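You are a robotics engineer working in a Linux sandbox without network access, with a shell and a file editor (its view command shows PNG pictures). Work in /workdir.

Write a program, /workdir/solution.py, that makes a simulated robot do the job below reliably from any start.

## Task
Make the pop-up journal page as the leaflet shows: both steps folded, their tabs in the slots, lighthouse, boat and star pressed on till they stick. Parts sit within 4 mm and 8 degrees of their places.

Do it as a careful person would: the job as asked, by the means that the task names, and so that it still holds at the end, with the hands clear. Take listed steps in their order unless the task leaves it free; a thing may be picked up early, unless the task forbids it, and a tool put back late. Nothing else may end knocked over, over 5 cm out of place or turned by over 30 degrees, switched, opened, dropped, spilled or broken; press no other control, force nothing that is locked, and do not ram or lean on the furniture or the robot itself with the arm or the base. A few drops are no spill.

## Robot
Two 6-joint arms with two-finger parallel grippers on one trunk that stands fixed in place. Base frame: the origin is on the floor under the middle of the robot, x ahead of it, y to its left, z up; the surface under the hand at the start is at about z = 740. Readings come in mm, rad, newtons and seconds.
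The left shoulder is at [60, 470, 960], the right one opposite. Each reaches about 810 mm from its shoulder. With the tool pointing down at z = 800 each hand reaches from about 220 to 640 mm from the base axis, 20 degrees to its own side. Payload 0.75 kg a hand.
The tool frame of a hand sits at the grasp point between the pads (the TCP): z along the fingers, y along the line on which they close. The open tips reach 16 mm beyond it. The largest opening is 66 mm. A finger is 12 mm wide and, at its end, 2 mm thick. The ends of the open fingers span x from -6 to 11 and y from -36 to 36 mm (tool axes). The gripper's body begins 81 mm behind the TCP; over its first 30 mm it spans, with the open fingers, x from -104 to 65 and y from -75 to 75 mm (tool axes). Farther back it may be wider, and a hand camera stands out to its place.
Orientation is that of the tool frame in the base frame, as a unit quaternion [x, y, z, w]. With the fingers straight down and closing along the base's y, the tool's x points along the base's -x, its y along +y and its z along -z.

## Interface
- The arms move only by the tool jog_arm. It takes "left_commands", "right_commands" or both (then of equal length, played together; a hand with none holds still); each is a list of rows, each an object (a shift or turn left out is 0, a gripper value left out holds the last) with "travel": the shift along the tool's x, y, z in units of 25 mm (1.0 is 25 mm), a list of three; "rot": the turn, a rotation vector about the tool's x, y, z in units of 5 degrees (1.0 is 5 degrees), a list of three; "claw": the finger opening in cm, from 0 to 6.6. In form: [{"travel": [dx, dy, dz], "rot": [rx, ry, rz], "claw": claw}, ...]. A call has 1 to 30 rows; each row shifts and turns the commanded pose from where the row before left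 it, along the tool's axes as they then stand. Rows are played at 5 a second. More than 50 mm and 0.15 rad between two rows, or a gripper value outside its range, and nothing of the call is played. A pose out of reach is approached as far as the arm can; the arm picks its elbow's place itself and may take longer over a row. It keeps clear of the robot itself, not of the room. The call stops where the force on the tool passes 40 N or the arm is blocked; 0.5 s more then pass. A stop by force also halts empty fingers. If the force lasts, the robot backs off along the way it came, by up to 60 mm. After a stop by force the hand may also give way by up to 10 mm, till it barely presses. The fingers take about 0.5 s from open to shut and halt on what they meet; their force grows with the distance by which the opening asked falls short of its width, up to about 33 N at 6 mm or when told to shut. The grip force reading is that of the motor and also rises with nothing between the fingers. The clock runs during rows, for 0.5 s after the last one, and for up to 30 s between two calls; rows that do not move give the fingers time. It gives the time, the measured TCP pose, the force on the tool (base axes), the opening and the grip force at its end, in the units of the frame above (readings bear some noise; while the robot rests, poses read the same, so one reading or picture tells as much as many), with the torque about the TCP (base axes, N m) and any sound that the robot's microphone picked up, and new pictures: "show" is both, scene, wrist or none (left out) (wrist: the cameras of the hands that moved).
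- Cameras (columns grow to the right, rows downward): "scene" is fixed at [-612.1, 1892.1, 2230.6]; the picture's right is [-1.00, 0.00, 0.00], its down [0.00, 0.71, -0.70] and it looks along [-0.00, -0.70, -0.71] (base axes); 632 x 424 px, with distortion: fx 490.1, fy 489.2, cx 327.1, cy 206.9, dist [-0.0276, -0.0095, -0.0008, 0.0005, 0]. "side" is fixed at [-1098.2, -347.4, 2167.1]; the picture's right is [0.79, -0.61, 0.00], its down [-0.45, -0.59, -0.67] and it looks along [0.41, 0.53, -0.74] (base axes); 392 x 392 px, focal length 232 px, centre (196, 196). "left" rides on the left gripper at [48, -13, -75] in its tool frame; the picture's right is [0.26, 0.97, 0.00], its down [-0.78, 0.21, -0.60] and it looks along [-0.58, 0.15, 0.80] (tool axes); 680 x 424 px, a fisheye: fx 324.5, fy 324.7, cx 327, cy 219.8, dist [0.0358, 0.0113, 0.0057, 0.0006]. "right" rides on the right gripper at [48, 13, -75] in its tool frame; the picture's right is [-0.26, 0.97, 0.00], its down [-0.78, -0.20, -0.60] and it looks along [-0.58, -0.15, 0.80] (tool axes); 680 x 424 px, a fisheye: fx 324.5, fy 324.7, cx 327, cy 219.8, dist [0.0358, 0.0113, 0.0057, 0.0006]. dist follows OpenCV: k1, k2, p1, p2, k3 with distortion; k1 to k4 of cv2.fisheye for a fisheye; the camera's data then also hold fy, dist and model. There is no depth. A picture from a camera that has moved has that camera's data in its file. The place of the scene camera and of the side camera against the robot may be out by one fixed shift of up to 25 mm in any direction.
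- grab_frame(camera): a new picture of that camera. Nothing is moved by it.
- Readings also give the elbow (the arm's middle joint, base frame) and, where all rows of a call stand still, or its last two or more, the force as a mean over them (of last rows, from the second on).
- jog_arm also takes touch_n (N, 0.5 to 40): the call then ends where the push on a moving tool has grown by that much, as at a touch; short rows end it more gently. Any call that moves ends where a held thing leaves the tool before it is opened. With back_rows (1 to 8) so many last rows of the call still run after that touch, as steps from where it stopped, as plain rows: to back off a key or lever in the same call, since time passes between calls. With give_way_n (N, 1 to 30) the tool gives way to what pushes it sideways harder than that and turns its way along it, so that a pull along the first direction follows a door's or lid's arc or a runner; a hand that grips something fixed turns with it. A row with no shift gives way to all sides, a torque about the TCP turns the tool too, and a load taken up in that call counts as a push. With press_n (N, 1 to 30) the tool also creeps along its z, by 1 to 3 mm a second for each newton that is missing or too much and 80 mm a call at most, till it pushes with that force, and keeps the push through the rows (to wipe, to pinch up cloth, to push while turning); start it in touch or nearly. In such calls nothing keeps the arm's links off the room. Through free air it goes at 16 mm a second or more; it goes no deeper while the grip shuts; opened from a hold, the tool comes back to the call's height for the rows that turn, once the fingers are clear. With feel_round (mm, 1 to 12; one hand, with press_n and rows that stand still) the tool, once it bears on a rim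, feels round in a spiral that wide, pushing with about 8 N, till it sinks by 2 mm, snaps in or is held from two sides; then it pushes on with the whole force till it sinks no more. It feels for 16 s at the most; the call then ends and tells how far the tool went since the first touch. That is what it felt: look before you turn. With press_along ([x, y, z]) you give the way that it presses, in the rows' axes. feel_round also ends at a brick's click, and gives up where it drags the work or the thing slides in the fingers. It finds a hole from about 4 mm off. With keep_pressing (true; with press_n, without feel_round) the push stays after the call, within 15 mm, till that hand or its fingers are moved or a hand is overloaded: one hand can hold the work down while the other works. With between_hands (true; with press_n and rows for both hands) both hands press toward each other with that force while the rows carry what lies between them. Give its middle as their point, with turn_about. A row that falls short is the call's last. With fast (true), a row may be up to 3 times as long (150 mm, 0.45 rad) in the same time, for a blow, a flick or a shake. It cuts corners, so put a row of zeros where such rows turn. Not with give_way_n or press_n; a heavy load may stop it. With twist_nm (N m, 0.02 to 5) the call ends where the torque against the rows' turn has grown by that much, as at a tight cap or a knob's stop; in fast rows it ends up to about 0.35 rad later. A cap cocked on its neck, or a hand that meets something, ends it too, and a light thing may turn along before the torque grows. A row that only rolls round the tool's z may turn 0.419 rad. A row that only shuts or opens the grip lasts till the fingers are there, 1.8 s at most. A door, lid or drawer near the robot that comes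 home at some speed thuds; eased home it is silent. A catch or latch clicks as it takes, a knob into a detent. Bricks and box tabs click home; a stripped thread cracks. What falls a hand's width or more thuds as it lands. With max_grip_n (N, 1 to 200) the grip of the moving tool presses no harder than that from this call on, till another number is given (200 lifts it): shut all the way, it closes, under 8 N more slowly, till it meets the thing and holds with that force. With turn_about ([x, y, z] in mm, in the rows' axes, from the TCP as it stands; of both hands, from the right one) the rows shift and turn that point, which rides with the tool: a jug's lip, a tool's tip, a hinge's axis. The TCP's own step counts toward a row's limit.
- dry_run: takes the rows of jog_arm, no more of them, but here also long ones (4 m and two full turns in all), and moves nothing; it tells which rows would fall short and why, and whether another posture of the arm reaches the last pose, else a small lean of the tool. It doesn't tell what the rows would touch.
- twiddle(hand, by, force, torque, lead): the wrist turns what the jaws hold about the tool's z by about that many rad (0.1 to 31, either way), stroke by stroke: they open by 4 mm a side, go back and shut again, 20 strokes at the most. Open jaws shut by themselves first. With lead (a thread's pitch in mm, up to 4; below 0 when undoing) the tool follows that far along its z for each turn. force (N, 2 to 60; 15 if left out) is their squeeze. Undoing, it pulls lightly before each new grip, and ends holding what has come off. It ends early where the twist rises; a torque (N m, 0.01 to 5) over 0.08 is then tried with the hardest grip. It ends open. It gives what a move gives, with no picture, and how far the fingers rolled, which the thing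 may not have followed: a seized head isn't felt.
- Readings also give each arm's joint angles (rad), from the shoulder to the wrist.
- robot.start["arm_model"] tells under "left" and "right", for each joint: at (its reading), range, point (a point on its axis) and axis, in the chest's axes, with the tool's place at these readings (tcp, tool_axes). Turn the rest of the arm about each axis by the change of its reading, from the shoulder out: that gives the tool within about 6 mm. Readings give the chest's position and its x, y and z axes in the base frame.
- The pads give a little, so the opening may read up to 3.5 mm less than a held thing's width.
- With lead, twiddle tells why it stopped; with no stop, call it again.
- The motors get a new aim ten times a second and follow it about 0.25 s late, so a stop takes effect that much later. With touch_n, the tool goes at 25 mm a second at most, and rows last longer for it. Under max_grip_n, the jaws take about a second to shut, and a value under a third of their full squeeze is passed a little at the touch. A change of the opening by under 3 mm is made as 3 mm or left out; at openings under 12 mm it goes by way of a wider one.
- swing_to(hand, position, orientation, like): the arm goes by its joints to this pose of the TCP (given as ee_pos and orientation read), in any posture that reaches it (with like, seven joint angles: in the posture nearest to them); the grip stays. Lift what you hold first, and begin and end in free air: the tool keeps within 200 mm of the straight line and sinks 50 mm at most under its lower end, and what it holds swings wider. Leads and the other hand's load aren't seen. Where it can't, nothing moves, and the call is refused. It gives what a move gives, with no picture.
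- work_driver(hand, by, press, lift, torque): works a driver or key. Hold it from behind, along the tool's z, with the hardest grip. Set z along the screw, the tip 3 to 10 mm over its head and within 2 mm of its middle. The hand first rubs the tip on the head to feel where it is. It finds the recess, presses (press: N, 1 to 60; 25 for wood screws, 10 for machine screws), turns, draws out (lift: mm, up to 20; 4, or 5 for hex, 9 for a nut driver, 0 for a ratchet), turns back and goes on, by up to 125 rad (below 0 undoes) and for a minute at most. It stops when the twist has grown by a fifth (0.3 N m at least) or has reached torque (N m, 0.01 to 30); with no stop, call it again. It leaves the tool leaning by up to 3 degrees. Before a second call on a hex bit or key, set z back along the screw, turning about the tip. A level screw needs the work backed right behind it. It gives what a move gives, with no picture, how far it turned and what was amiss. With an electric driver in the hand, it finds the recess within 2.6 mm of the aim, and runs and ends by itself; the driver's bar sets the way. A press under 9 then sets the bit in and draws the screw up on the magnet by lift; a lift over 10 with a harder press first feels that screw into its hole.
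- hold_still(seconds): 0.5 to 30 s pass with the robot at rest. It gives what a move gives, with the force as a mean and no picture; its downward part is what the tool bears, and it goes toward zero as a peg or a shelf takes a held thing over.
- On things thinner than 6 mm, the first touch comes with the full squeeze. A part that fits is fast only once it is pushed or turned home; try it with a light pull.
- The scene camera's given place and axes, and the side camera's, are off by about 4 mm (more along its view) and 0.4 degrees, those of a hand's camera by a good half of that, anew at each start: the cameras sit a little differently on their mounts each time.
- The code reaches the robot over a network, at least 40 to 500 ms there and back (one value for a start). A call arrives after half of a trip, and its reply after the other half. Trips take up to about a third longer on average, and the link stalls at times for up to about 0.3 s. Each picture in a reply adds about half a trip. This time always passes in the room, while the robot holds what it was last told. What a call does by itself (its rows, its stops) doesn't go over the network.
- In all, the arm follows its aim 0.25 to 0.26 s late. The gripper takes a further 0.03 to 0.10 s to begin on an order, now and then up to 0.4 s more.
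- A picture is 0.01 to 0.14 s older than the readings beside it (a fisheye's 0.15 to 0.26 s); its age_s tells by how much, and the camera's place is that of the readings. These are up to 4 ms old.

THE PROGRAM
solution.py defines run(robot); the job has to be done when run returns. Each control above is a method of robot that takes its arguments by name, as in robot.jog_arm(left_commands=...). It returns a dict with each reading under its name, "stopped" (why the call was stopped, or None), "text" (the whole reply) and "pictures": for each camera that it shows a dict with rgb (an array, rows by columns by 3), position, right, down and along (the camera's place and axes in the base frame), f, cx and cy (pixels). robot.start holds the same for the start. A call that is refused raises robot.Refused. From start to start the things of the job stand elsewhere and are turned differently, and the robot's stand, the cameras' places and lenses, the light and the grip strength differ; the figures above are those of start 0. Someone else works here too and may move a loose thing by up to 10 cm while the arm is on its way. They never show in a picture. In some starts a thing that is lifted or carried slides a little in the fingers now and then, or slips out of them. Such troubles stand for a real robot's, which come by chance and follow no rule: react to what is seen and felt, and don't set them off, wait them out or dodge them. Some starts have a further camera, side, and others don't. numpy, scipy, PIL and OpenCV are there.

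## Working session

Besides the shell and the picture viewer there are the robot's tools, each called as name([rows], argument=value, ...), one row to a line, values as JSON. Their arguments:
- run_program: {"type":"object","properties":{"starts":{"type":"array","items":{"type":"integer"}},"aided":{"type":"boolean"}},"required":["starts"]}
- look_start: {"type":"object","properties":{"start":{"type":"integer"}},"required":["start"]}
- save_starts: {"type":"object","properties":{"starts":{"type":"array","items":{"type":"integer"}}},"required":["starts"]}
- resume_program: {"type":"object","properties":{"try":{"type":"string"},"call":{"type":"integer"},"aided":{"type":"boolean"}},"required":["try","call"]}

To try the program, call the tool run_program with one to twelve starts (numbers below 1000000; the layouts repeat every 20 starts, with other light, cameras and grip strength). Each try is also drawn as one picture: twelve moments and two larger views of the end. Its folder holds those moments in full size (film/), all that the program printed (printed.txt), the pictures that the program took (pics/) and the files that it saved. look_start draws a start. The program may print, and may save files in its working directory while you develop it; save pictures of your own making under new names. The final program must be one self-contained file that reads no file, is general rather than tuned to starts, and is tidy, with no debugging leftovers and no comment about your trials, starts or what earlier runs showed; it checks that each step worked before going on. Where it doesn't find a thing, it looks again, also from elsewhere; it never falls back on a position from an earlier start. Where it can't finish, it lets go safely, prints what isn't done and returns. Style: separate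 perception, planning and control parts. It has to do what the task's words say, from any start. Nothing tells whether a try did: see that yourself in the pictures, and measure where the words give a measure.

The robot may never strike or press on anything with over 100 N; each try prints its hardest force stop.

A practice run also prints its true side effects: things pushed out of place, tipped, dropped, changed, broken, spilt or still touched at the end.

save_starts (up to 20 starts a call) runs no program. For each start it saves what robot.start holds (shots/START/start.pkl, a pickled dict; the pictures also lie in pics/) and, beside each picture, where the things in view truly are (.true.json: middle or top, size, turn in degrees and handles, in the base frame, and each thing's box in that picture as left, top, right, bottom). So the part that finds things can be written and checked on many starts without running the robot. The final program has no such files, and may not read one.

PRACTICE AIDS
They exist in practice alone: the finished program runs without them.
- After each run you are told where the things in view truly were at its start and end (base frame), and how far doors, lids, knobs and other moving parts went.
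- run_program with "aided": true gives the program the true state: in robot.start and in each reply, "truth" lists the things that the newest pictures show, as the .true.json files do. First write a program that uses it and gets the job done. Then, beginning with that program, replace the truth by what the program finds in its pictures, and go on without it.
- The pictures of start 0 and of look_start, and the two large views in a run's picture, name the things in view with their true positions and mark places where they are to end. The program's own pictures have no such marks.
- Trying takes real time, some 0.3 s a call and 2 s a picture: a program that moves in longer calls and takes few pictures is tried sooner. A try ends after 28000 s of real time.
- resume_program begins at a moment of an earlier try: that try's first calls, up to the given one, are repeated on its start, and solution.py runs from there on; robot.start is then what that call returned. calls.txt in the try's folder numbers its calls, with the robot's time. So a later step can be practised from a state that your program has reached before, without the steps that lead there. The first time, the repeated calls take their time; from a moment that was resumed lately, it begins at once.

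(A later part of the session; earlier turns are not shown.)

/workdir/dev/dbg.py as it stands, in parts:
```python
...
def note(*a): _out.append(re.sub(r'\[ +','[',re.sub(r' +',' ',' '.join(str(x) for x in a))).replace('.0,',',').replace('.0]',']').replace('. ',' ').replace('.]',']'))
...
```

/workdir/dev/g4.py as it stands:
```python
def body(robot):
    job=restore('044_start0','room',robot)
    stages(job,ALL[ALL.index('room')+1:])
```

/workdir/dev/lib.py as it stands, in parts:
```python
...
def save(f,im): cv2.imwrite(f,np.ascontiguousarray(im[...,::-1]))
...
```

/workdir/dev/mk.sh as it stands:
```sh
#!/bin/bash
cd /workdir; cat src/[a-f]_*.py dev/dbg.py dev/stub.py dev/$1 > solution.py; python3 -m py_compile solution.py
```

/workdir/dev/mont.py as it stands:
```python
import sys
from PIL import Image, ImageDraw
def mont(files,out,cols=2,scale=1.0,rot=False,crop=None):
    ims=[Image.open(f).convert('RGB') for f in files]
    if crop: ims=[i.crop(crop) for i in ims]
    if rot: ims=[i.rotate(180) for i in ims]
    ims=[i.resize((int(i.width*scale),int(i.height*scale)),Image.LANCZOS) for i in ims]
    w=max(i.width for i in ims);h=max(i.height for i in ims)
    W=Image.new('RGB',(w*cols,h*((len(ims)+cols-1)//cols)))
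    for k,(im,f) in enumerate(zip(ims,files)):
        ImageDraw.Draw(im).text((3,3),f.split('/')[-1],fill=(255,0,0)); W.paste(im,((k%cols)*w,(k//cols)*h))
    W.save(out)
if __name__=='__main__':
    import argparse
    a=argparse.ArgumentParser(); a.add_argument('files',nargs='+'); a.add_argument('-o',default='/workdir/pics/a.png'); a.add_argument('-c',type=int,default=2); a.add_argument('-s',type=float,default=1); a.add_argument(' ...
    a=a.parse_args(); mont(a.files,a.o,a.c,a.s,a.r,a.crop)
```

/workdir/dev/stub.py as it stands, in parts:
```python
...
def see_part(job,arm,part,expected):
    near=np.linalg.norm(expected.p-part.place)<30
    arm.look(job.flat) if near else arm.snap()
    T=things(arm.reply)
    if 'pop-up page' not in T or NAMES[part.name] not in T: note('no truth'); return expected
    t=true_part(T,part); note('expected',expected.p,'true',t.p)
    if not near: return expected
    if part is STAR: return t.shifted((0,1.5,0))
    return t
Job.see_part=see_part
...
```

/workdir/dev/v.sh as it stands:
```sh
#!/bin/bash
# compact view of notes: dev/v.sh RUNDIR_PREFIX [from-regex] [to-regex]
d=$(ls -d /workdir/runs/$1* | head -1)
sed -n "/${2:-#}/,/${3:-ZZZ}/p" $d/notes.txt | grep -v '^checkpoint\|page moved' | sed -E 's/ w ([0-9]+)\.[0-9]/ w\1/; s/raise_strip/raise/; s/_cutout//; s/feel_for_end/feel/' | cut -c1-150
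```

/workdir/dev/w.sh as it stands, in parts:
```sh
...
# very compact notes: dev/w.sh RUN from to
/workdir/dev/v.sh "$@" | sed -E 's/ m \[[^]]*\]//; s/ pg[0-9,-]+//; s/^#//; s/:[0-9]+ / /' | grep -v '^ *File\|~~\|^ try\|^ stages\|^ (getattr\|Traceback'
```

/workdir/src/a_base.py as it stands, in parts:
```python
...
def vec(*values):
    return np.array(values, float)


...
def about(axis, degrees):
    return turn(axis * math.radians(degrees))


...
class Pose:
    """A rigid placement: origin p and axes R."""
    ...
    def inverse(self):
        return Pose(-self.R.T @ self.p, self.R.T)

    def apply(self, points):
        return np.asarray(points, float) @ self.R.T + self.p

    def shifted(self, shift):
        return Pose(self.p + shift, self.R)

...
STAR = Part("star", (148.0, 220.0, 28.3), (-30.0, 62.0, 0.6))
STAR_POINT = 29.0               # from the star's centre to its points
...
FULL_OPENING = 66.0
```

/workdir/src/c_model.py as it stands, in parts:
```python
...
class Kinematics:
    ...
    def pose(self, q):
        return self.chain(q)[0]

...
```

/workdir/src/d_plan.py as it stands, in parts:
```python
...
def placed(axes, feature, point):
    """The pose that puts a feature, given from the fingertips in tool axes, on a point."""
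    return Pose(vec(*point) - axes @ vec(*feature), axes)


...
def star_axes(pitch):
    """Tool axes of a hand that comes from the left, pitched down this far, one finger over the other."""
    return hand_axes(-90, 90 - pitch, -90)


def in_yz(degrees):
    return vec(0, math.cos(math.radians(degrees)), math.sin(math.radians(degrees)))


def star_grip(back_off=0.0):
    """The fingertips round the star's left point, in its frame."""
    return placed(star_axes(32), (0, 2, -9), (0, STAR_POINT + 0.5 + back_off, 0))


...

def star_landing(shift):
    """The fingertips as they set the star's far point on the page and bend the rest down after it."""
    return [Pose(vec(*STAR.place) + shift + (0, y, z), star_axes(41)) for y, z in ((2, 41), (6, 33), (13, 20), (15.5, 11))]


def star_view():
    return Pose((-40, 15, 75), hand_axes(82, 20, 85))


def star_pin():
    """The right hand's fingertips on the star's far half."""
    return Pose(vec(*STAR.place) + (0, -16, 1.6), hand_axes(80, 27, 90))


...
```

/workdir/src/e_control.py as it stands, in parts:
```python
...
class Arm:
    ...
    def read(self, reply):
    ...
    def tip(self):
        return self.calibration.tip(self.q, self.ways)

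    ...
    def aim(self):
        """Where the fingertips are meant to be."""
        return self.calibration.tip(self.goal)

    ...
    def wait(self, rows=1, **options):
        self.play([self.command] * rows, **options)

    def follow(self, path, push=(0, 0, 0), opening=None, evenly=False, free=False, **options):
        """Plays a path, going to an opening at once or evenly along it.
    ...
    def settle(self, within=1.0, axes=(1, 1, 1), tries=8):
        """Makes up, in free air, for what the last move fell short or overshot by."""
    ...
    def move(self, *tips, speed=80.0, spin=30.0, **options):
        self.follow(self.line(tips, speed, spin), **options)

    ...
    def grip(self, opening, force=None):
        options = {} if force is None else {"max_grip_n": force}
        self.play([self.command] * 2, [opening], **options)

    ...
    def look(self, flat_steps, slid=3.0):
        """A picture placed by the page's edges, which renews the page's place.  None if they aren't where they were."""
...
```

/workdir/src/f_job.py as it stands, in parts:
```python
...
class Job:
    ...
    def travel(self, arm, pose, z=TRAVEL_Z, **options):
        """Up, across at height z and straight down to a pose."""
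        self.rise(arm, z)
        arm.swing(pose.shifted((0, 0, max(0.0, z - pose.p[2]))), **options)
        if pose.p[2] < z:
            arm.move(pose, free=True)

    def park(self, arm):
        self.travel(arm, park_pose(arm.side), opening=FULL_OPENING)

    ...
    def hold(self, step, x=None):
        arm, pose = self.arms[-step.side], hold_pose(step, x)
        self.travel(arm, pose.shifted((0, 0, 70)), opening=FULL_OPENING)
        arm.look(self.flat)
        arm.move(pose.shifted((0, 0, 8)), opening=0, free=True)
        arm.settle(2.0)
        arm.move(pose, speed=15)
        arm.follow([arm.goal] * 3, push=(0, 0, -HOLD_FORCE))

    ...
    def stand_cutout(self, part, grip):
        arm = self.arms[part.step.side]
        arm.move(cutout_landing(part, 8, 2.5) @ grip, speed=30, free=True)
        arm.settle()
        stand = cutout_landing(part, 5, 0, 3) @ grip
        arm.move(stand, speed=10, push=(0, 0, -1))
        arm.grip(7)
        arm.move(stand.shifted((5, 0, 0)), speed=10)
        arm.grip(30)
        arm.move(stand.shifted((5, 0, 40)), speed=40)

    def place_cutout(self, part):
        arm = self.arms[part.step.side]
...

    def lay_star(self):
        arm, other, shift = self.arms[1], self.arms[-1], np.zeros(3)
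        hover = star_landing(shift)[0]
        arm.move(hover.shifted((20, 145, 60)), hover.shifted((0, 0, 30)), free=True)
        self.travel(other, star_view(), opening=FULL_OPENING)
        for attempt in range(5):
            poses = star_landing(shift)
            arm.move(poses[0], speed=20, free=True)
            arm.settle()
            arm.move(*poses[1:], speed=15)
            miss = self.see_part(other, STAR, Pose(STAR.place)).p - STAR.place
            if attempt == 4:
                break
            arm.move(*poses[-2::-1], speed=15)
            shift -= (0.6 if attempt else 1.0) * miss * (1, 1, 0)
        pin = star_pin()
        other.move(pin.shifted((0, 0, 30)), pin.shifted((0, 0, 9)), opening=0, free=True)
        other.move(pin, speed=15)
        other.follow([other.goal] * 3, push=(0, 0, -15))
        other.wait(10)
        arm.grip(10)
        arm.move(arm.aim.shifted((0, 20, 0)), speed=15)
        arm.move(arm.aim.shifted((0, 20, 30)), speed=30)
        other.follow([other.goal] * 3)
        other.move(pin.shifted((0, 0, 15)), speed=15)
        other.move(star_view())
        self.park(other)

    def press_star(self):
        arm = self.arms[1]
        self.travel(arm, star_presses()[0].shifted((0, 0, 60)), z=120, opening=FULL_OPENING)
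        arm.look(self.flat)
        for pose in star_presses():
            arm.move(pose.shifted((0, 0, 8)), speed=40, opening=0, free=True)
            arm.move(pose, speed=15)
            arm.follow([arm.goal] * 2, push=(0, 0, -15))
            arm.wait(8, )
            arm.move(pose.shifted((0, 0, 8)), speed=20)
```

```bash
cd /workdir && dev/v.sh 044 '#217' '#233' | sed -E 's/^#//; s/:[0-9]+ / /; s/pg[0-9,-]+ //' | cut -c1-125;  dev/v.sh 044 '#258' '#266' | sed -E 's/^#//; s/:[0-9]+ / /; s/pg[0-9,-]+ //' | cut -c1-125; python3 dev/mont.py runs/050_start0/p{225,244,298,369,384,407}.png -c 3 -s 0.9; ls runs/050_start0/p*.png | tr '\n' ' ' | sed 's/runs.050_start0.//g'
```

```text
217 stand l [25 56 76] m [1 -1.3 1.7] w1 [29.4 58.5 2.3] yaw 0.0 tilt 93 [84 95 85]
218 stand l [26 58 73] m [1.8 0.3 -0.5] w1 [29.4 59.5 0.3] yaw 0.0 tilt 93 [84 95 85]
219 stand l [23 57 75] m [-0.8 -0.5 1 ] w1 [27.4 59.4 1.3] yaw 0.0 tilt 93 [84 95 85]
220 stand l [24 57 74] m [0.4 -0.3 0.4] w1 [28.4 59.4 0.3] yaw 0.0 tilt 93 [84 95 85]
221 stand l [24 58 74] m [0.3 0.3 1.7] w1 [29.2 60.4 0.3] yaw 0.0 tilt 94 [84 95 85]
222 stand l [24 58 74] m [0.1 0.2 1.8] w12 [27.9 59.5 0.2] yaw 10.0 tilt 90 [84 95 85]
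223 stand l [22 59 66] m [-1.7 1.1 -2.8] w12 [26.9 57.2 0.5] yaw 11.0 tilt 96 [84 95 85]
224 stand l [20 61 59] m [-3.4 3.1 -6.2] w12 [27.5 57.4 -0.3] yaw 11.0 tilt 98 [84 95 85]
225 stand l [22 59 59] m [-1.8 1.5 -4.8] w12 [27.7 57.3 0.6] yaw 11.0 tilt 97 [84 95 85]
226 press l [30 56 63] m [-0.4 -1.6 -0.8] w12 [27 57.5 0.2] yaw 11.0 tilt 90 [84 95 85]
227 press l [53 59 64] m [-1.8 1.2 0.3] w60 [27.9 58 0.4] yaw 11.0 tilt 85 [84 95 85]
228 press l [54 59 26] m [0.2 0.7 -0.4] w60 [27.9 58 0.4] yaw 11.0 tilt 85 [84 95 85]
229 press l [51 59 24] m [1.4 1.2 -1.6] w48 [28.1 57.2 0.5] yaw 7.0 tilt 84 [84 95 85]
230 press l [50 59 25] m [0.2 0.9 -0.7] w41 [30.7 58.9 0.3] yaw 0.0 tilt 86 [84 95 86]
231 press l [49 59 26] m [0 0.7 -0.2] w41 [30.7 58.9 0.3] yaw 0.0 tilt 86 [84 95 86]
232 press l [49 59 26] m [-0.3 0.7 -0.2] w60 [30.7 58.9 0.3] yaw 0.0 tilt 86 [84 95 86]
233 press l [50 58 115] m [1 -0.2 -1.4] w60 [30.7 58.9 0.3] yaw 0.0 tilt 86 [84 95 86]
258 stand r [11 -50 60] m [0.3 1.7 1.3] w0 [14.4 -49.4 0.2] yaw 0.0 tilt 93 [86 94 88]
259 stand r [11 -50 60] m [0.3 1.7 1.1] w0 [14.4 -49.4 0.2] yaw 0.0 tilt 93 [86 94 88]
260 stand r [10 -52 60] m [-0.6 0 0.9] w0 [13.5 -51.5 0.2] yaw 0.0 tilt 93 [86 94 88]
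261 stand r [10 -52 60] m [-0.2 -0.2 3 ] w0 [13.5 -51.5 0.2] yaw 0.0 tilt 93 [86 94 88]
262 stand r [9 -55 52] m [-1.1 -3 -4.7] w12 [13.7 -51.4 0.2] yaw 0.0 tilt 90 [86 94 88]
263 stand r [10 -56 48] m [-0.6 -4.3 -5.7] w12 [13.7 -51.4 0.2] yaw 0.0 tilt 90 [86 94 88]
264 stand r [8 -59 42] m [-2.2 -6.9 -8.3] w12 [13.7 -51.4 0.2] yaw 0.0 tilt 90 [86 94 88]
265 stand r [9 -58 42] m [-1 -5.6 -7.2] w12 [13.7 -51.4 0.2] yaw 0.0 tilt 90 [86 94 88]
266 press r [17 -54 47] m [0.7 -1.5 -2.4] w12 [13.7 -51.4 0.2] yaw 0.0 tilt 90 [86 94 88]
p199.png p212.png p226.png p245.png p251.png p275.png p287.png p299.png p322.png p328.png p351.png p369.png p375.png p380.png p384.png p391.png p407.png p437.png p442.png Traceback (most recent call last):
  File "/workdir/dev/mont.py", line 16, in <module>
    a=a.parse_args(); mont(a.files,a.o,a.c,a.s,a.r,a.crop)
                      ~~~~^^^^^^^^^^^^^^^^^^^^^^^^^^^^^^^^
  File "/workdir/dev/mont.py", line 4, in mont
    ims=[Image.open(f).convert('RGB') for f in files]
         ~~~~~~~~~~^^^
    fp = builtins.open(filename, "rb")
FileNotFoundError: [Errno 2] No such file or directory: 'runs/050_start0/p225.png'
```

View /workdir/pics/a.png

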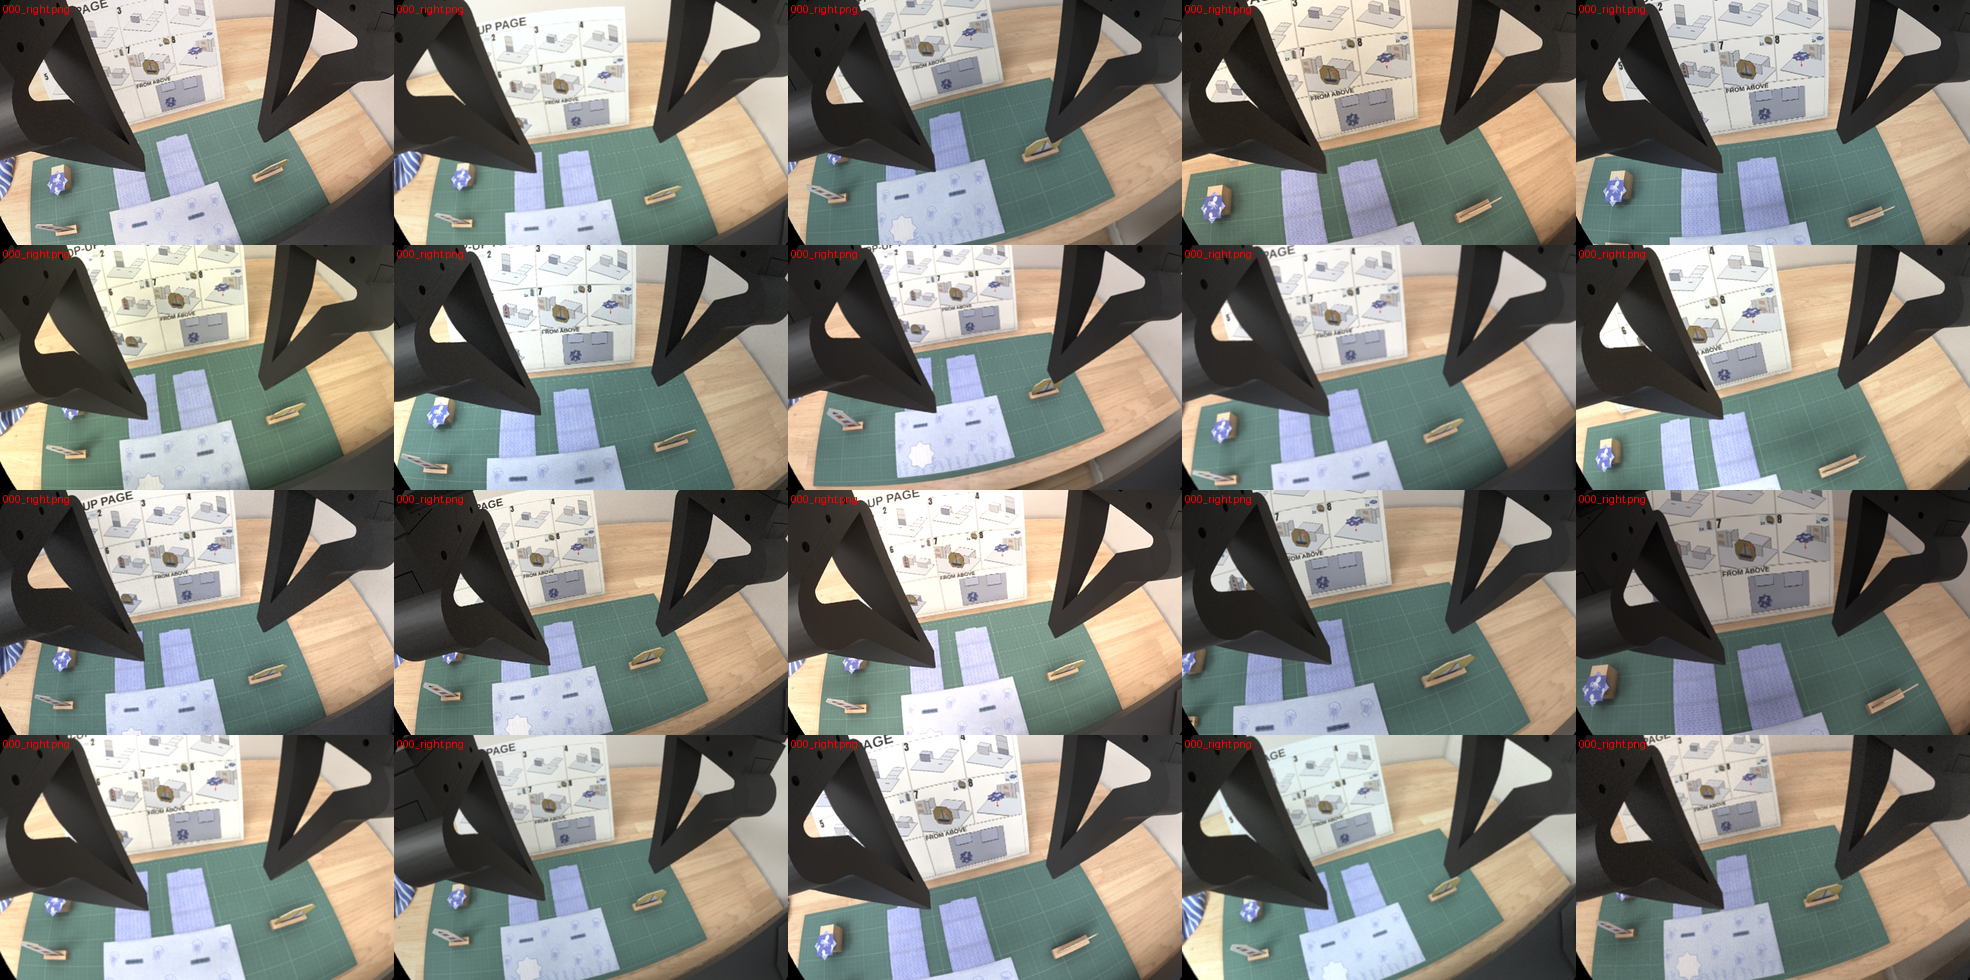

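```bash
cd /workdir && python3 - <<'E'
p='src/d_plan.py'; s=open(p).read()
a=s.index('def star_landing'); b=s.index('def star_view')
s=s[:a]+'''def star_hover(z):
    """The star as it hangs in the fingers, its far point this high over where that belongs."""
    return placed(about(X, 49), -STAR_POINT * Y, vec(*STAR.place) + (0, -STAR_POINT, z))


def star_landing(touch):
    """From where the star's far point touches the page, the fingertips bend the rest down after it."""
    return [touch.shifted(49 * (in_yz(degrees) - in_yz(49))) for degrees in (49, 40, 30, 21, 13)]


'''+s[b:]
open(p,'w').write(s)

p='src/f_job.py'; s=open(p).read()
s=s.replace('''        arm.look(self.flat)
        arm.move(pose.shifted((0, 0, 8)), opening=0, free=True)
''','''        arm.look(self.flat)
        arm.grip(0, 200)
        arm.move(pose.shifted((0, 0, 8)), free=True)
''')
s=s.replace('''        arm.grip(7)
        arm.move(stand.shifted((5, 0, 0)), speed=10)
        arm.grip(30)
        arm.move(stand.shifted((5, 0, 40)), speed=40)
''','''        arm.grip(7)
        arm.move(stand.shifted((0, 0, -7)), speed=10, push=(0, 0, -3))
        arm.move(stand.shifted((4, 0, -7)), speed=10)
        arm.grip(30)
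        arm.move(stand.shifted((4, 0, 40)), speed=40)
''')
a=s.index('    def lay_star'); b=s.index('    def press_star')
s=s[:a]+'''    def press_down(self, arm, pose, force):
        arm.move(pose.shifted((0, 0, 9)), speed=40, free=True)
        arm.move(pose, speed=15)
        arm.follow([arm.goal] * 3, push=(0, 0, -force))

    def let_up(self, arm):
        arm.follow([arm.goal] * 3)
        arm.move(arm.aim.shifted((0, 0, 15)), speed=20)

    def aim_star(self):
        """Brings the held star just over its place, as the other hand's camera sees it."""
        arm, other = self.arms[1], self.arms[-1]
        other.move(star_view(), opening=FULL_OPENING, free=True)
        for z in (8, 4, 4, 4, 4):
            star = self.see_part(other, STAR, arm.tip @ self.star_grip.inverse())
            self.star_grip = star.inverse() @ arm.tip
            miss = star_hover(4).apply(-STAR_POINT * Y) - star.apply(-STAR_POINT * Y)
            yaw = math.degrees(math.atan2(star.R[1, 0], star.R[0, 0]))
            note('miss', miss, yaw)
            if np.linalg.norm(miss) < 2.5 and abs(yaw) < 2.5:
                return arm.tip.shifted(miss - 4 * Z)
            upright = placed(about(Z, -yaw) @ star.R, -STAR_POINT * Y, star_hover(z).apply(-STAR_POINT * Y))
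            arm.move(upright @ self.star_grip, speed=20, free=True)
            arm.settle()
        return arm.tip.shifted(-4 * Z)

    def lay_star(self):
        arm, other = self.arms[1], self.arms[-1]
        self.star_grip = Pose((0, STAR_POINT - 8.6, 0), about(X, -49) @ star_axes(41))
        hover = star_hover(14) @ self.star_grip
        arm.move(hover.shifted((20, 145, 55)), hover.shifted((0, 0, 25)), hover, free=True)
        self.travel(other, star_view(), opening=FULL_OPENING)
        for attempt in range(4):
            poses = star_landing(self.aim_star())
            arm.move(*poses, speed=15)
            miss = self.see_part(other, STAR, Pose(STAR.place)).p - STAR.place
            other.grip(0, 200)
            if attempt == 3:
                break
            self.press_down(other, star_pin().shifted((0, -35, -1)), 10)
            arm.move(*poses[::-1], poses[0].shifted((0, -15, 25)), speed=20)
            self.let_up(other)
            arm.move(poses[0].shifted((0, 0, 14)), speed=20, free=True)
            other.move(star_view())
        other.move(star_pin().shifted((0, 0, 30)))
        self.press_down(other, star_pin(), 15)
        other.wait(10)
        arm.grip(10)
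        arm.move(arm.aim.shifted((0, 20, 0)), speed=15)
        arm.move(arm.aim.shifted((0, 20, 30)), speed=30)
        self.let_up(other)
        other.move(star_view())
        self.park(other)

'''+s[b:]
open(p,'w').write(s)
s=open('dev/stub.py').read()
s=s.replace("near=np.linalg.norm(expected.p-part.place)<30","near=np.linalg.norm(expected.p-part.place)<70")
s=s.replace("    if part is STAR: return t.shifted((0,1.5,0))\n","")
s=s.replace("    if not near: return expected\n","    if not near: return Pose(expected.p,expected.R)\n")
open('dev/stub.py','w').write(s)
E
dev/mk.sh g4.py
```

```text
(no output)
```

resume_program(try="044_start0", call=194, aided=true)

```text
start 0: the program ran to its end; ended at 945 s after 301 calls; force stops 0; side effects: none; picture: runs/051_start0/film.png
truly, at the start (base frame, mm): gummed lighthouse cutout middle [302.0, 250.0, 796.0], turned -90.0 degrees; gummed boat cutout middle [300.0, -190.0, 783.0], turned -90.0 degrees; gummed paper star middle [400.0, 250.0, 779.0], turned -90.0 degrees; pop-up page low step back middle [341.0, -22.0, 750.0], turned to 0.1 degrees (shut 90.0, open 0.0); pop-up page middle [252.0, 30.0, 750.0], turned -90.0 degrees; pop-up page low step top middle [386.0, -22.0, 750.0], turned to 0.0 degrees (shut 90.0, open 0.0); pop-up project board middle [330.0, 30.0, 759.0], turned -90.0 degrees; pop-up page tall step back middle [348.0, 88.0, 750.0], turned to 0.1 degrees (shut 90.0, open 0.0); pop-up page low step face middle [431.0, -22.0, 750.0], turned to 0.0 degrees (shut 90.0, open 0.0); pop-up page tall step top middle [393.0, 88.0, 750.0], turned to 0.0 degrees (shut 90.0, open 0.0); pop-up page tall step face middle [438.0, 88.0, 750.0], turned to 0.0 degrees (shut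 90.0, open 0.0); cotton cloth middle [498.0, 569.0, 759.0], its own corners [[570.0, 681.0, 755.0], [473.0, 645.0, 741.0], [364.0, 637.0, 741.0], [544.0, 463.0, 741.0]], 31% lying open; pop-up leaflet middle [613.0, 28.0, 873.0], turned -90.0 degrees
truly, at the end (base frame, mm): gummed lighthouse cutout middle [280.0, 126.0, 752.0], turned -115.0 degrees; gummed boat cutout middle [399.0, -27.0, 777.0], turned -95.0 degrees; gummed paper star middle [271.0, 103.0, 753.0], turned -95.0 degrees; pop-up page low step face middle [351.0, -20.0, 835.0], turned to 43.3 degrees (shut 90.0, open 0.0); pop-up page tall step face middle [377.0, 88.0, 825.0], turned to 50.3 degrees (shut 90.0, open 0.0); pop-up page low step top middle [377.0, -22.0, 803.0], turned to 61.3 degrees (shut 90.0, open 0.0); cotton cloth middle [498.0, 569.0, 759.0], its own corners [[570.0, 681.0, 755.0], [473.0, 645.0, 741.0], [364.0, 637.0, 741.0], [544.0, 463.0, 741.0]], 31% lying open; pop-up page tall step top middle [408.0, 85.0, 799.0], turned to 73.5 degrees (shut 90.0, open 0.0); pop-up page tall step back middle [393.0, 87.0, 765.0], turned to 36.0 degrees (shut 90.0, open 0.0); pop-up page low step back middle [375.0, -22.0, 765.0], turned to 50.2 degrees (shut 90.0, open 0.0); pop-up page middle [297.0, 37.0, 750.0], turned -95.0 degrees; pop-up project board middle [331.0, 31.0, 759.0], turned -90.0 degrees
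truly, parts that move: pop-up page low step back turns from 90 (shut) to 0 (open) degrees: 0.1 at the start, 0.1 to 85.9 on the way, 50.2 at the end; pop-up page low step top turns from 90 (shut) to 0 (open) degrees: 0 at the start, 0 to 108.1 on the way, 61.3 at the end; pop-up page tall step back turns from 90 (shut) to 0 (open) degrees: 0.1 at the start, 0.1 to 84.4 on the way, 36 at the end; pop-up page low step face turns from 90 (shut) to 0 (open) degrees: 0 at the start, 0 to 88 on the way, 43.3 at the end; pop-up page tall step top turns from 90 (shut) to 0 (open) degrees: 0 at the start, 0 to 128.5 on the way, 73.5 at the end; pop-up page tall step face turns from 90 (shut) to 0 (open) degrees: 0 at the start, 0 to 85.2 on the way, 50.3 at the end
```

```bash
cd /workdir && cat > dev/x.sh <<'E'
#!/bin/bash
# last line of each run of calls from one program line
/workdir/dev/v.sh "$@" | awk '/^#/{k=$2; if(k!=p&&l!="")print l; p=k; l=$0; next}{if(l!="")print l; l=""; p=""; print}END{print l}' | sed -E 's/^#//; s/:[0-9]+ / /; s/ m \[[^]]*\]//' | grep -v '^ *File\|~~\|^ try\|^ stages\|^ (getattr\|Traceback' | cut -c1-125
E
chmod +x dev/x.sh; dev/x.sh 051 '#205' 'take_star' | head -90
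```

```text
205 take l [10 216 71] w0 pg298,30,-3 [-8.6 220.9 -1.8] yaw 3.0 tilt 90 [84 95 85]
206 take l [10 216 71] w0 pg298,30,-3 [-7.6 220.9 -1.8] yaw 3.0 tilt 90 [84 95 85]
207 place l [9 217 95] w0 pg298,30,-3 [-8.6 221.9 22.2] yaw 3.0 tilt 90 [84 95 85]
209 place l [13 57 133] w0 pg298,30,-3 [7.7 62.5 60.2] yaw 4.0 tilt 90 [84 95 85]
210 place l [13 57 132] w0 pg298,30,-3 [7.7 62.5 59.2] yaw 4.0 tilt 90 [84 95 85]
211 stand l [22 58 75] w0 pg298,30,-3 [21.9 59.2 2.2] yaw 0.0 tilt 90 [84 95 85]
212 stand l [22 58 75] w0 pg298,30,-3 [23.8 58.3 2.2] yaw 0.0 tilt 91 [84 95 85]
213 stand l [29 59 73] w0 pg298,30,-3 [25.5 59.6 0.3] yaw -1.0 tilt 87 [84 95 85]
214 stand l [29 59 73] w6 pg298,30,-3 [27.4 60.6 0.3] yaw 1.0 tilt 87 [84 95 85]
215 stand l [27 60 62] w6 pg298,30,-3 [27.2 60.6 0.2] yaw 1.0 tilt 88 [84 95 85]
216 stand l [33 58 66] w6 pg298,30,-3 [27.2 59.7 0.6] yaw 1.0 tilt 83 [84 95 85]
217 stand l [34 58 66] w30 pg298,30,-3 [25.9 59.9 0.1] yaw 0.0 tilt 79 [84 95 85]
218 stand l [34 58 113] w30 pg298,30,-3 [25.9 59.9 0.1] yaw 0.0 tilt 79 [84 95 85]
221 find l [-28 56 111] w66 pg298,30,-3 [25.9 59.9 0.1] yaw 0.0 tilt 79 [84 95 85]
222 find l [-28 56 111] w66 pg298,30,-3 [25.9 59.9 0.1] yaw 0.0 tilt 79 [84 95 85]
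expected [25.4 58 0 ] true [25.9 59.9 0.1]
225 take l [48 61 105] w30 pg298,30,-3 [25.9 59.9 0.1] yaw 0.0 tilt 79 [84 95 85]
226 take l [40 60 73] w30 pg298,30,-3 [25.9 59.9 0.1] yaw 0.0 tilt 79 [84 95 85]
227 take l [40 59 72] w30 pg298,30,-3 [25.9 59.9 0.1] yaw 0.0 tilt 79 [84 95 85]
228 take l [39 60 70] w0 pg298,30,-3 [25.9 60.9 0.1] yaw 0.0 tilt 79 [84 95 85]
229 take l [39 60 70] w0 pg298,30,-3 [25.9 60.9 0.1] yaw 0.0 tilt 79 [84 95 85]
230 place l [34 59 74] w0 pg298,30,-3 [21 59.6 4.1] yaw 0.0 tilt 79 [84 95 85]
231 stand l [21 58 72] w0 pg298,30,-3 [22 58.2 0.2] yaw 0.0 tilt 90 [84 95 85]
233 stand l [21 58 74] w0 pg298,30,-3 [20.9 59.2 2.2] yaw 0.0 tilt 90 [84 95 85]
234 stand l [28 59 71] w0 pg298,30,-3 [24.5 59.5 0.3] yaw 0.0 tilt 87 [84 95 85]
235 stand l [28 59 71] w7 pg298,30,-3 [29.1 59.7 0.2] yaw -2.0 tilt 89 [84 95 85]
236 stand l [28 60 61] w7 pg298,30,-3 [29.3 60.4 0.3] yaw -3.0 tilt 93 [84 95 85]
237 stand l [32 57 65] w7 pg298,30,-3 [29.1 59.7 0.2] yaw -3.0 tilt 89 [84 95 85]
238 stand l [33 57 65] w29 pg298,30,-3 [29.6 60 0.6] yaw -3.0 tilt 97 [84 95 85]
239 stand l [35 59 111] w29 pg298,30,-3 [24.6 60.5 1.2] yaw -3.0 tilt 180 [84 95 85]
242 find l [-28 58 110] w65 pg298,30,-3 [24.6 60.5 1.2] yaw -3.0 tilt 180 [84 95 85]
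243 find l [-28 58 110] w65 pg298,30,-3 [24.6 60.5 1.2] yaw -3.0 tilt 180 [84 95 85]
expected [25.4 58 0 ] true [24.6 60.5 1.2]
246 press l [-7 60 105] w59 pg298,30,-3 [24.6 60.5 1.2] yaw -3.0 tilt 180 [84 95 85]
248 hold r [-27 -57 74] w66 pg298,30,-3 [24.6 60.5 1.2] yaw -3.0 tilt 180 [84 95 85]
249 hold r [-27 -58 73] w66 pg298,30,-3 [24.6 60.5 1.2] yaw -3.0 tilt 180 [84 95 85]
250 hold r [-22 -59 72] w0 pg298,30,-3 [24.6 60.5 1.2] yaw -3.0 tilt 180 [84 95 85]
251 hold r [-28 -55 10] w0 pg298,30,-3 [24.6 60.5 1.2] yaw -3.0 tilt 180 [84 95 85]
252 hold r [-26 -56 11] w0 pg298,30,-3 [24.6 60.5 1.2] yaw -3.0 tilt 180 [84 95 85]
253 hold r [-25 -55 3] w0 pg298,30,-3 [24.6 60.5 1.2] yaw -3.0 tilt 180 [84 95 85]
254 hold r [-24 -55 3] w0 pg299,30,-3 [23.6 60.4 1.2] yaw -3.0 tilt 180 [84 95 85]
255 press l [-7 61 59] w59 pg299,30,-3 [23.6 60.4 1.2] yaw -3.0 tilt 180 [84 95 85]
257 press l [-8 57 60] w59 pg299,30,-3 [23.6 60.4 1.2] yaw -3.0 tilt 180 [84 95 85]
258 press l [18 55 33] w59 pg299,30,-3 [24.6 60.5 1.2] yaw -3.0 tilt 180 [60 119 61]
259 press l [20 57 28] w0 pg299,30,-3 [24.6 60.5 1.2] yaw -3.0 tilt 180 [60 119 61]
260 press l [21 57 28] w0 pg299,30,-3 [24.6 60.5 1.2] yaw -3.0 tilt 180 [60 119 61]
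261 press l [46 57 27] w0 pg300,30,-4 [22.6 60.8 1.2] yaw -2.0 tilt 180 [59 119 61]
262 press l [46 56 27] w0 pg300,30,-4 [23.6 60.9 1.2] yaw -2.0 tilt 180 [59 119 61]
263 press l [43 55 26] w59 pg300,30,-4 [24.5 60.1 1.2] yaw -3.0 tilt 180 [17 128 76]
264 press l [48 57 116] w59 pg301,30,-4 [23.5 60.1 1.2] yaw -3.0 tilt 180 [17 74 50]
265 unhold r [-24 -55 4] w0 pg301,30,-4 [23.5 60.1 1.2] yaw -3.0 tilt 180 [17 74 50]
266 unhold r [-26 -57 17] w0 pg301,30,-4 [23.5 60.1 1.2] yaw -3.0 tilt 180 [17 74 50]
268 l [29 329 255] w65 pg301,30,-4
271 find r [-54 -223 105] w66 pg301,30,-4 [15.3 -218.5 -1.8] yaw 4.0 tilt 90 [86 94 88]
272 find r [-54 -223 104] w66 pg301,30,-4 [15.3 -218.5 -1.8] yaw 4.0 tilt 90
expected [11.8 -218.7 0.6] true [15.3 -218.5 -1.8]
275 take r [12 -220 91] w30 pg301,30,-4 [15.3 -218.5 -1.8] yaw 4.0 tilt 90
276 take r [11 -220 57] w30 pg301,30,-4 [15.3 -218.5 -1.8] yaw 4.0 tilt 90
277 take r [12 -218 58] w30 pg301,30,-4 [15.3 -218.5 -1.8] yaw 4.0 tilt 90
278 take r [13 -216 60] w0 pg301,30,-4 [15.3 -216.5 -1.8] yaw 4.0 tilt 92
279 take r [13 -215 60] w0 pg301,30,-4 [15.3 -216.5 -0.8] yaw 4.0 tilt 92
280 place r [10 -219 82] w0 pg301,30,-4 [10.4 -220.8 21.2] yaw 4.0 tilt 90
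282 place r [3 -49 120] w0 pg301,30,-4 [2.2 -51 58.2] yaw 1.0 tilt 91
283 place r [3 -49 119] w0 pg301,30,-4 [2.2 -51 58.2] yaw 1.0 tilt 91 [86 94 88]
284 stand r [9 -49 65] w0 pg301,30,-4 [10.1 -50.5 3.2] yaw 0.0 tilt 91 [86 94 88]
286 stand r [9 -49 62] w0 pg301,30,-4 [11.1 -50.4 1.2] yaw 0.0 tilt 91 [86 94 88]
287 stand r [15 -47 61] w0 pg301,30,-4 [11 -48.2 0.3] yaw 0.0 tilt 86 [86 94 88]
288 stand r [17 -46 60] w8 pg301,30,-4 [10.7 -48 0.5] yaw 0.0 tilt 82 [86 94 88]
289 stand r [14 -50 45] w7 pg301,30,-4 [10.7 -48 0.5] yaw 0.0 tilt 82 [86 94 88]
290 stand r [18 -48 49] w7 pg301,30,-4 [9.9 -48 -0.2] yaw 0.0 tilt 79 [86 94 88]
291 stand r [19 -47 49] w29 pg301,30,-4 [9.7 -47.9 0.1] yaw 0.0 tilt 77 [86 94 88]
292 stand r [22 -50 98] w29 pg301,30,-4 [9.7 -47.9 0.1] yaw 0.0 tilt 77 [86 94 88]
295 find r [-42 -51 111] w65 pg301,30,-4 [9.7 -47.9 0.1] yaw 0.0 tilt 77 [86 94 88]
296 find r [-42 -51 111] w65 pg301,30,-4 [9.7 -47.9 0.1] yaw 0.0 tilt 77
expected [11.4 -52 0 ] true [9.7 -47.9 0.1]
299 take r [31 -49 89] w30 pg301,30,-4 [9.7 -47.9 0.1] yaw 0.0 tilt 77
300 take r [21 -48 55] w30 pg301,30,-4 [9.7 -47.9 0.1] yaw 0.0 tilt 77
302 take r [23 -49 55] w30 pg301,30,-4 [9.7 -47.9 0.1] yaw 0.0 tilt 77
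303 take r [23 -49 56] w0 pg301,30,-4 [9.7 -47.9 1.1] yaw 0.0 tilt 77
304 take r [23 -49 56] w0 pg301,30,-4 [9.7 -47.9 1.1] yaw 0.0 tilt 77
305 place r [17 -48 60] w0 pg301,30,-4 [3.7 -47.3 5.1] yaw 0.0 tilt 77
306 stand r [7 -51 60] w0 pg301,30,-4 [5.9 -49.7 3.2] yaw 0.0 tilt 89
307 stand r [9 -53 60] w0 pg301,30,-4 [8.6 -51.5 3.2] yaw 0.0 tilt 90
308 stand r [14 -54 57] w0 pg301,30,-4 [9.4 -53.3 0.3] yaw 0.0 tilt 86
309 stand r [14 -54 56] w7 pg301,30,-4 [10.2 -53.2 0.4] yaw 1.0 tilt 84
310 stand r [13 -56 46] w7 pg301,30,-4 [10.2 -53.2 0.4] yaw 1.0 tilt 84
311 stand r [17 -53 51] w7 pg301,30,-4 [10.4 -53.1 0.6] yaw 1.0 tilt 81
312 stand r [17 -53 51] w29 pg301,30,-4 [-1.7 -53.1 0.5] yaw 0.0 tilt 61
313 stand r [18 -55 100] w29 pg301,30,-4 [-1.7 -53.1 0.5] yaw 0.0 tilt 61
316 find r [-43 -50 112] w65 pg301,30,-4 [-1.7 -53.1 0.5] yaw 0.0 tilt 61
```

```bash
cd /workdir && python3 - <<'E'
from PIL import Image
ims=[Image.open(f).crop((270,190,430,424)).resize((480,702),Image.LANCZOS) for f in ('runs/044_start0/p211.png','runs/044_start0/p216.png','runs/044_start0/p250.png','runs/044_start0/p255.png')]
W=Image.new('RGB',(1920,702))
for k,i in enumerate(ims): W.paste(i,(k*480,0))
W.save('pics/a.png')
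E
```

```text
(no output)
```

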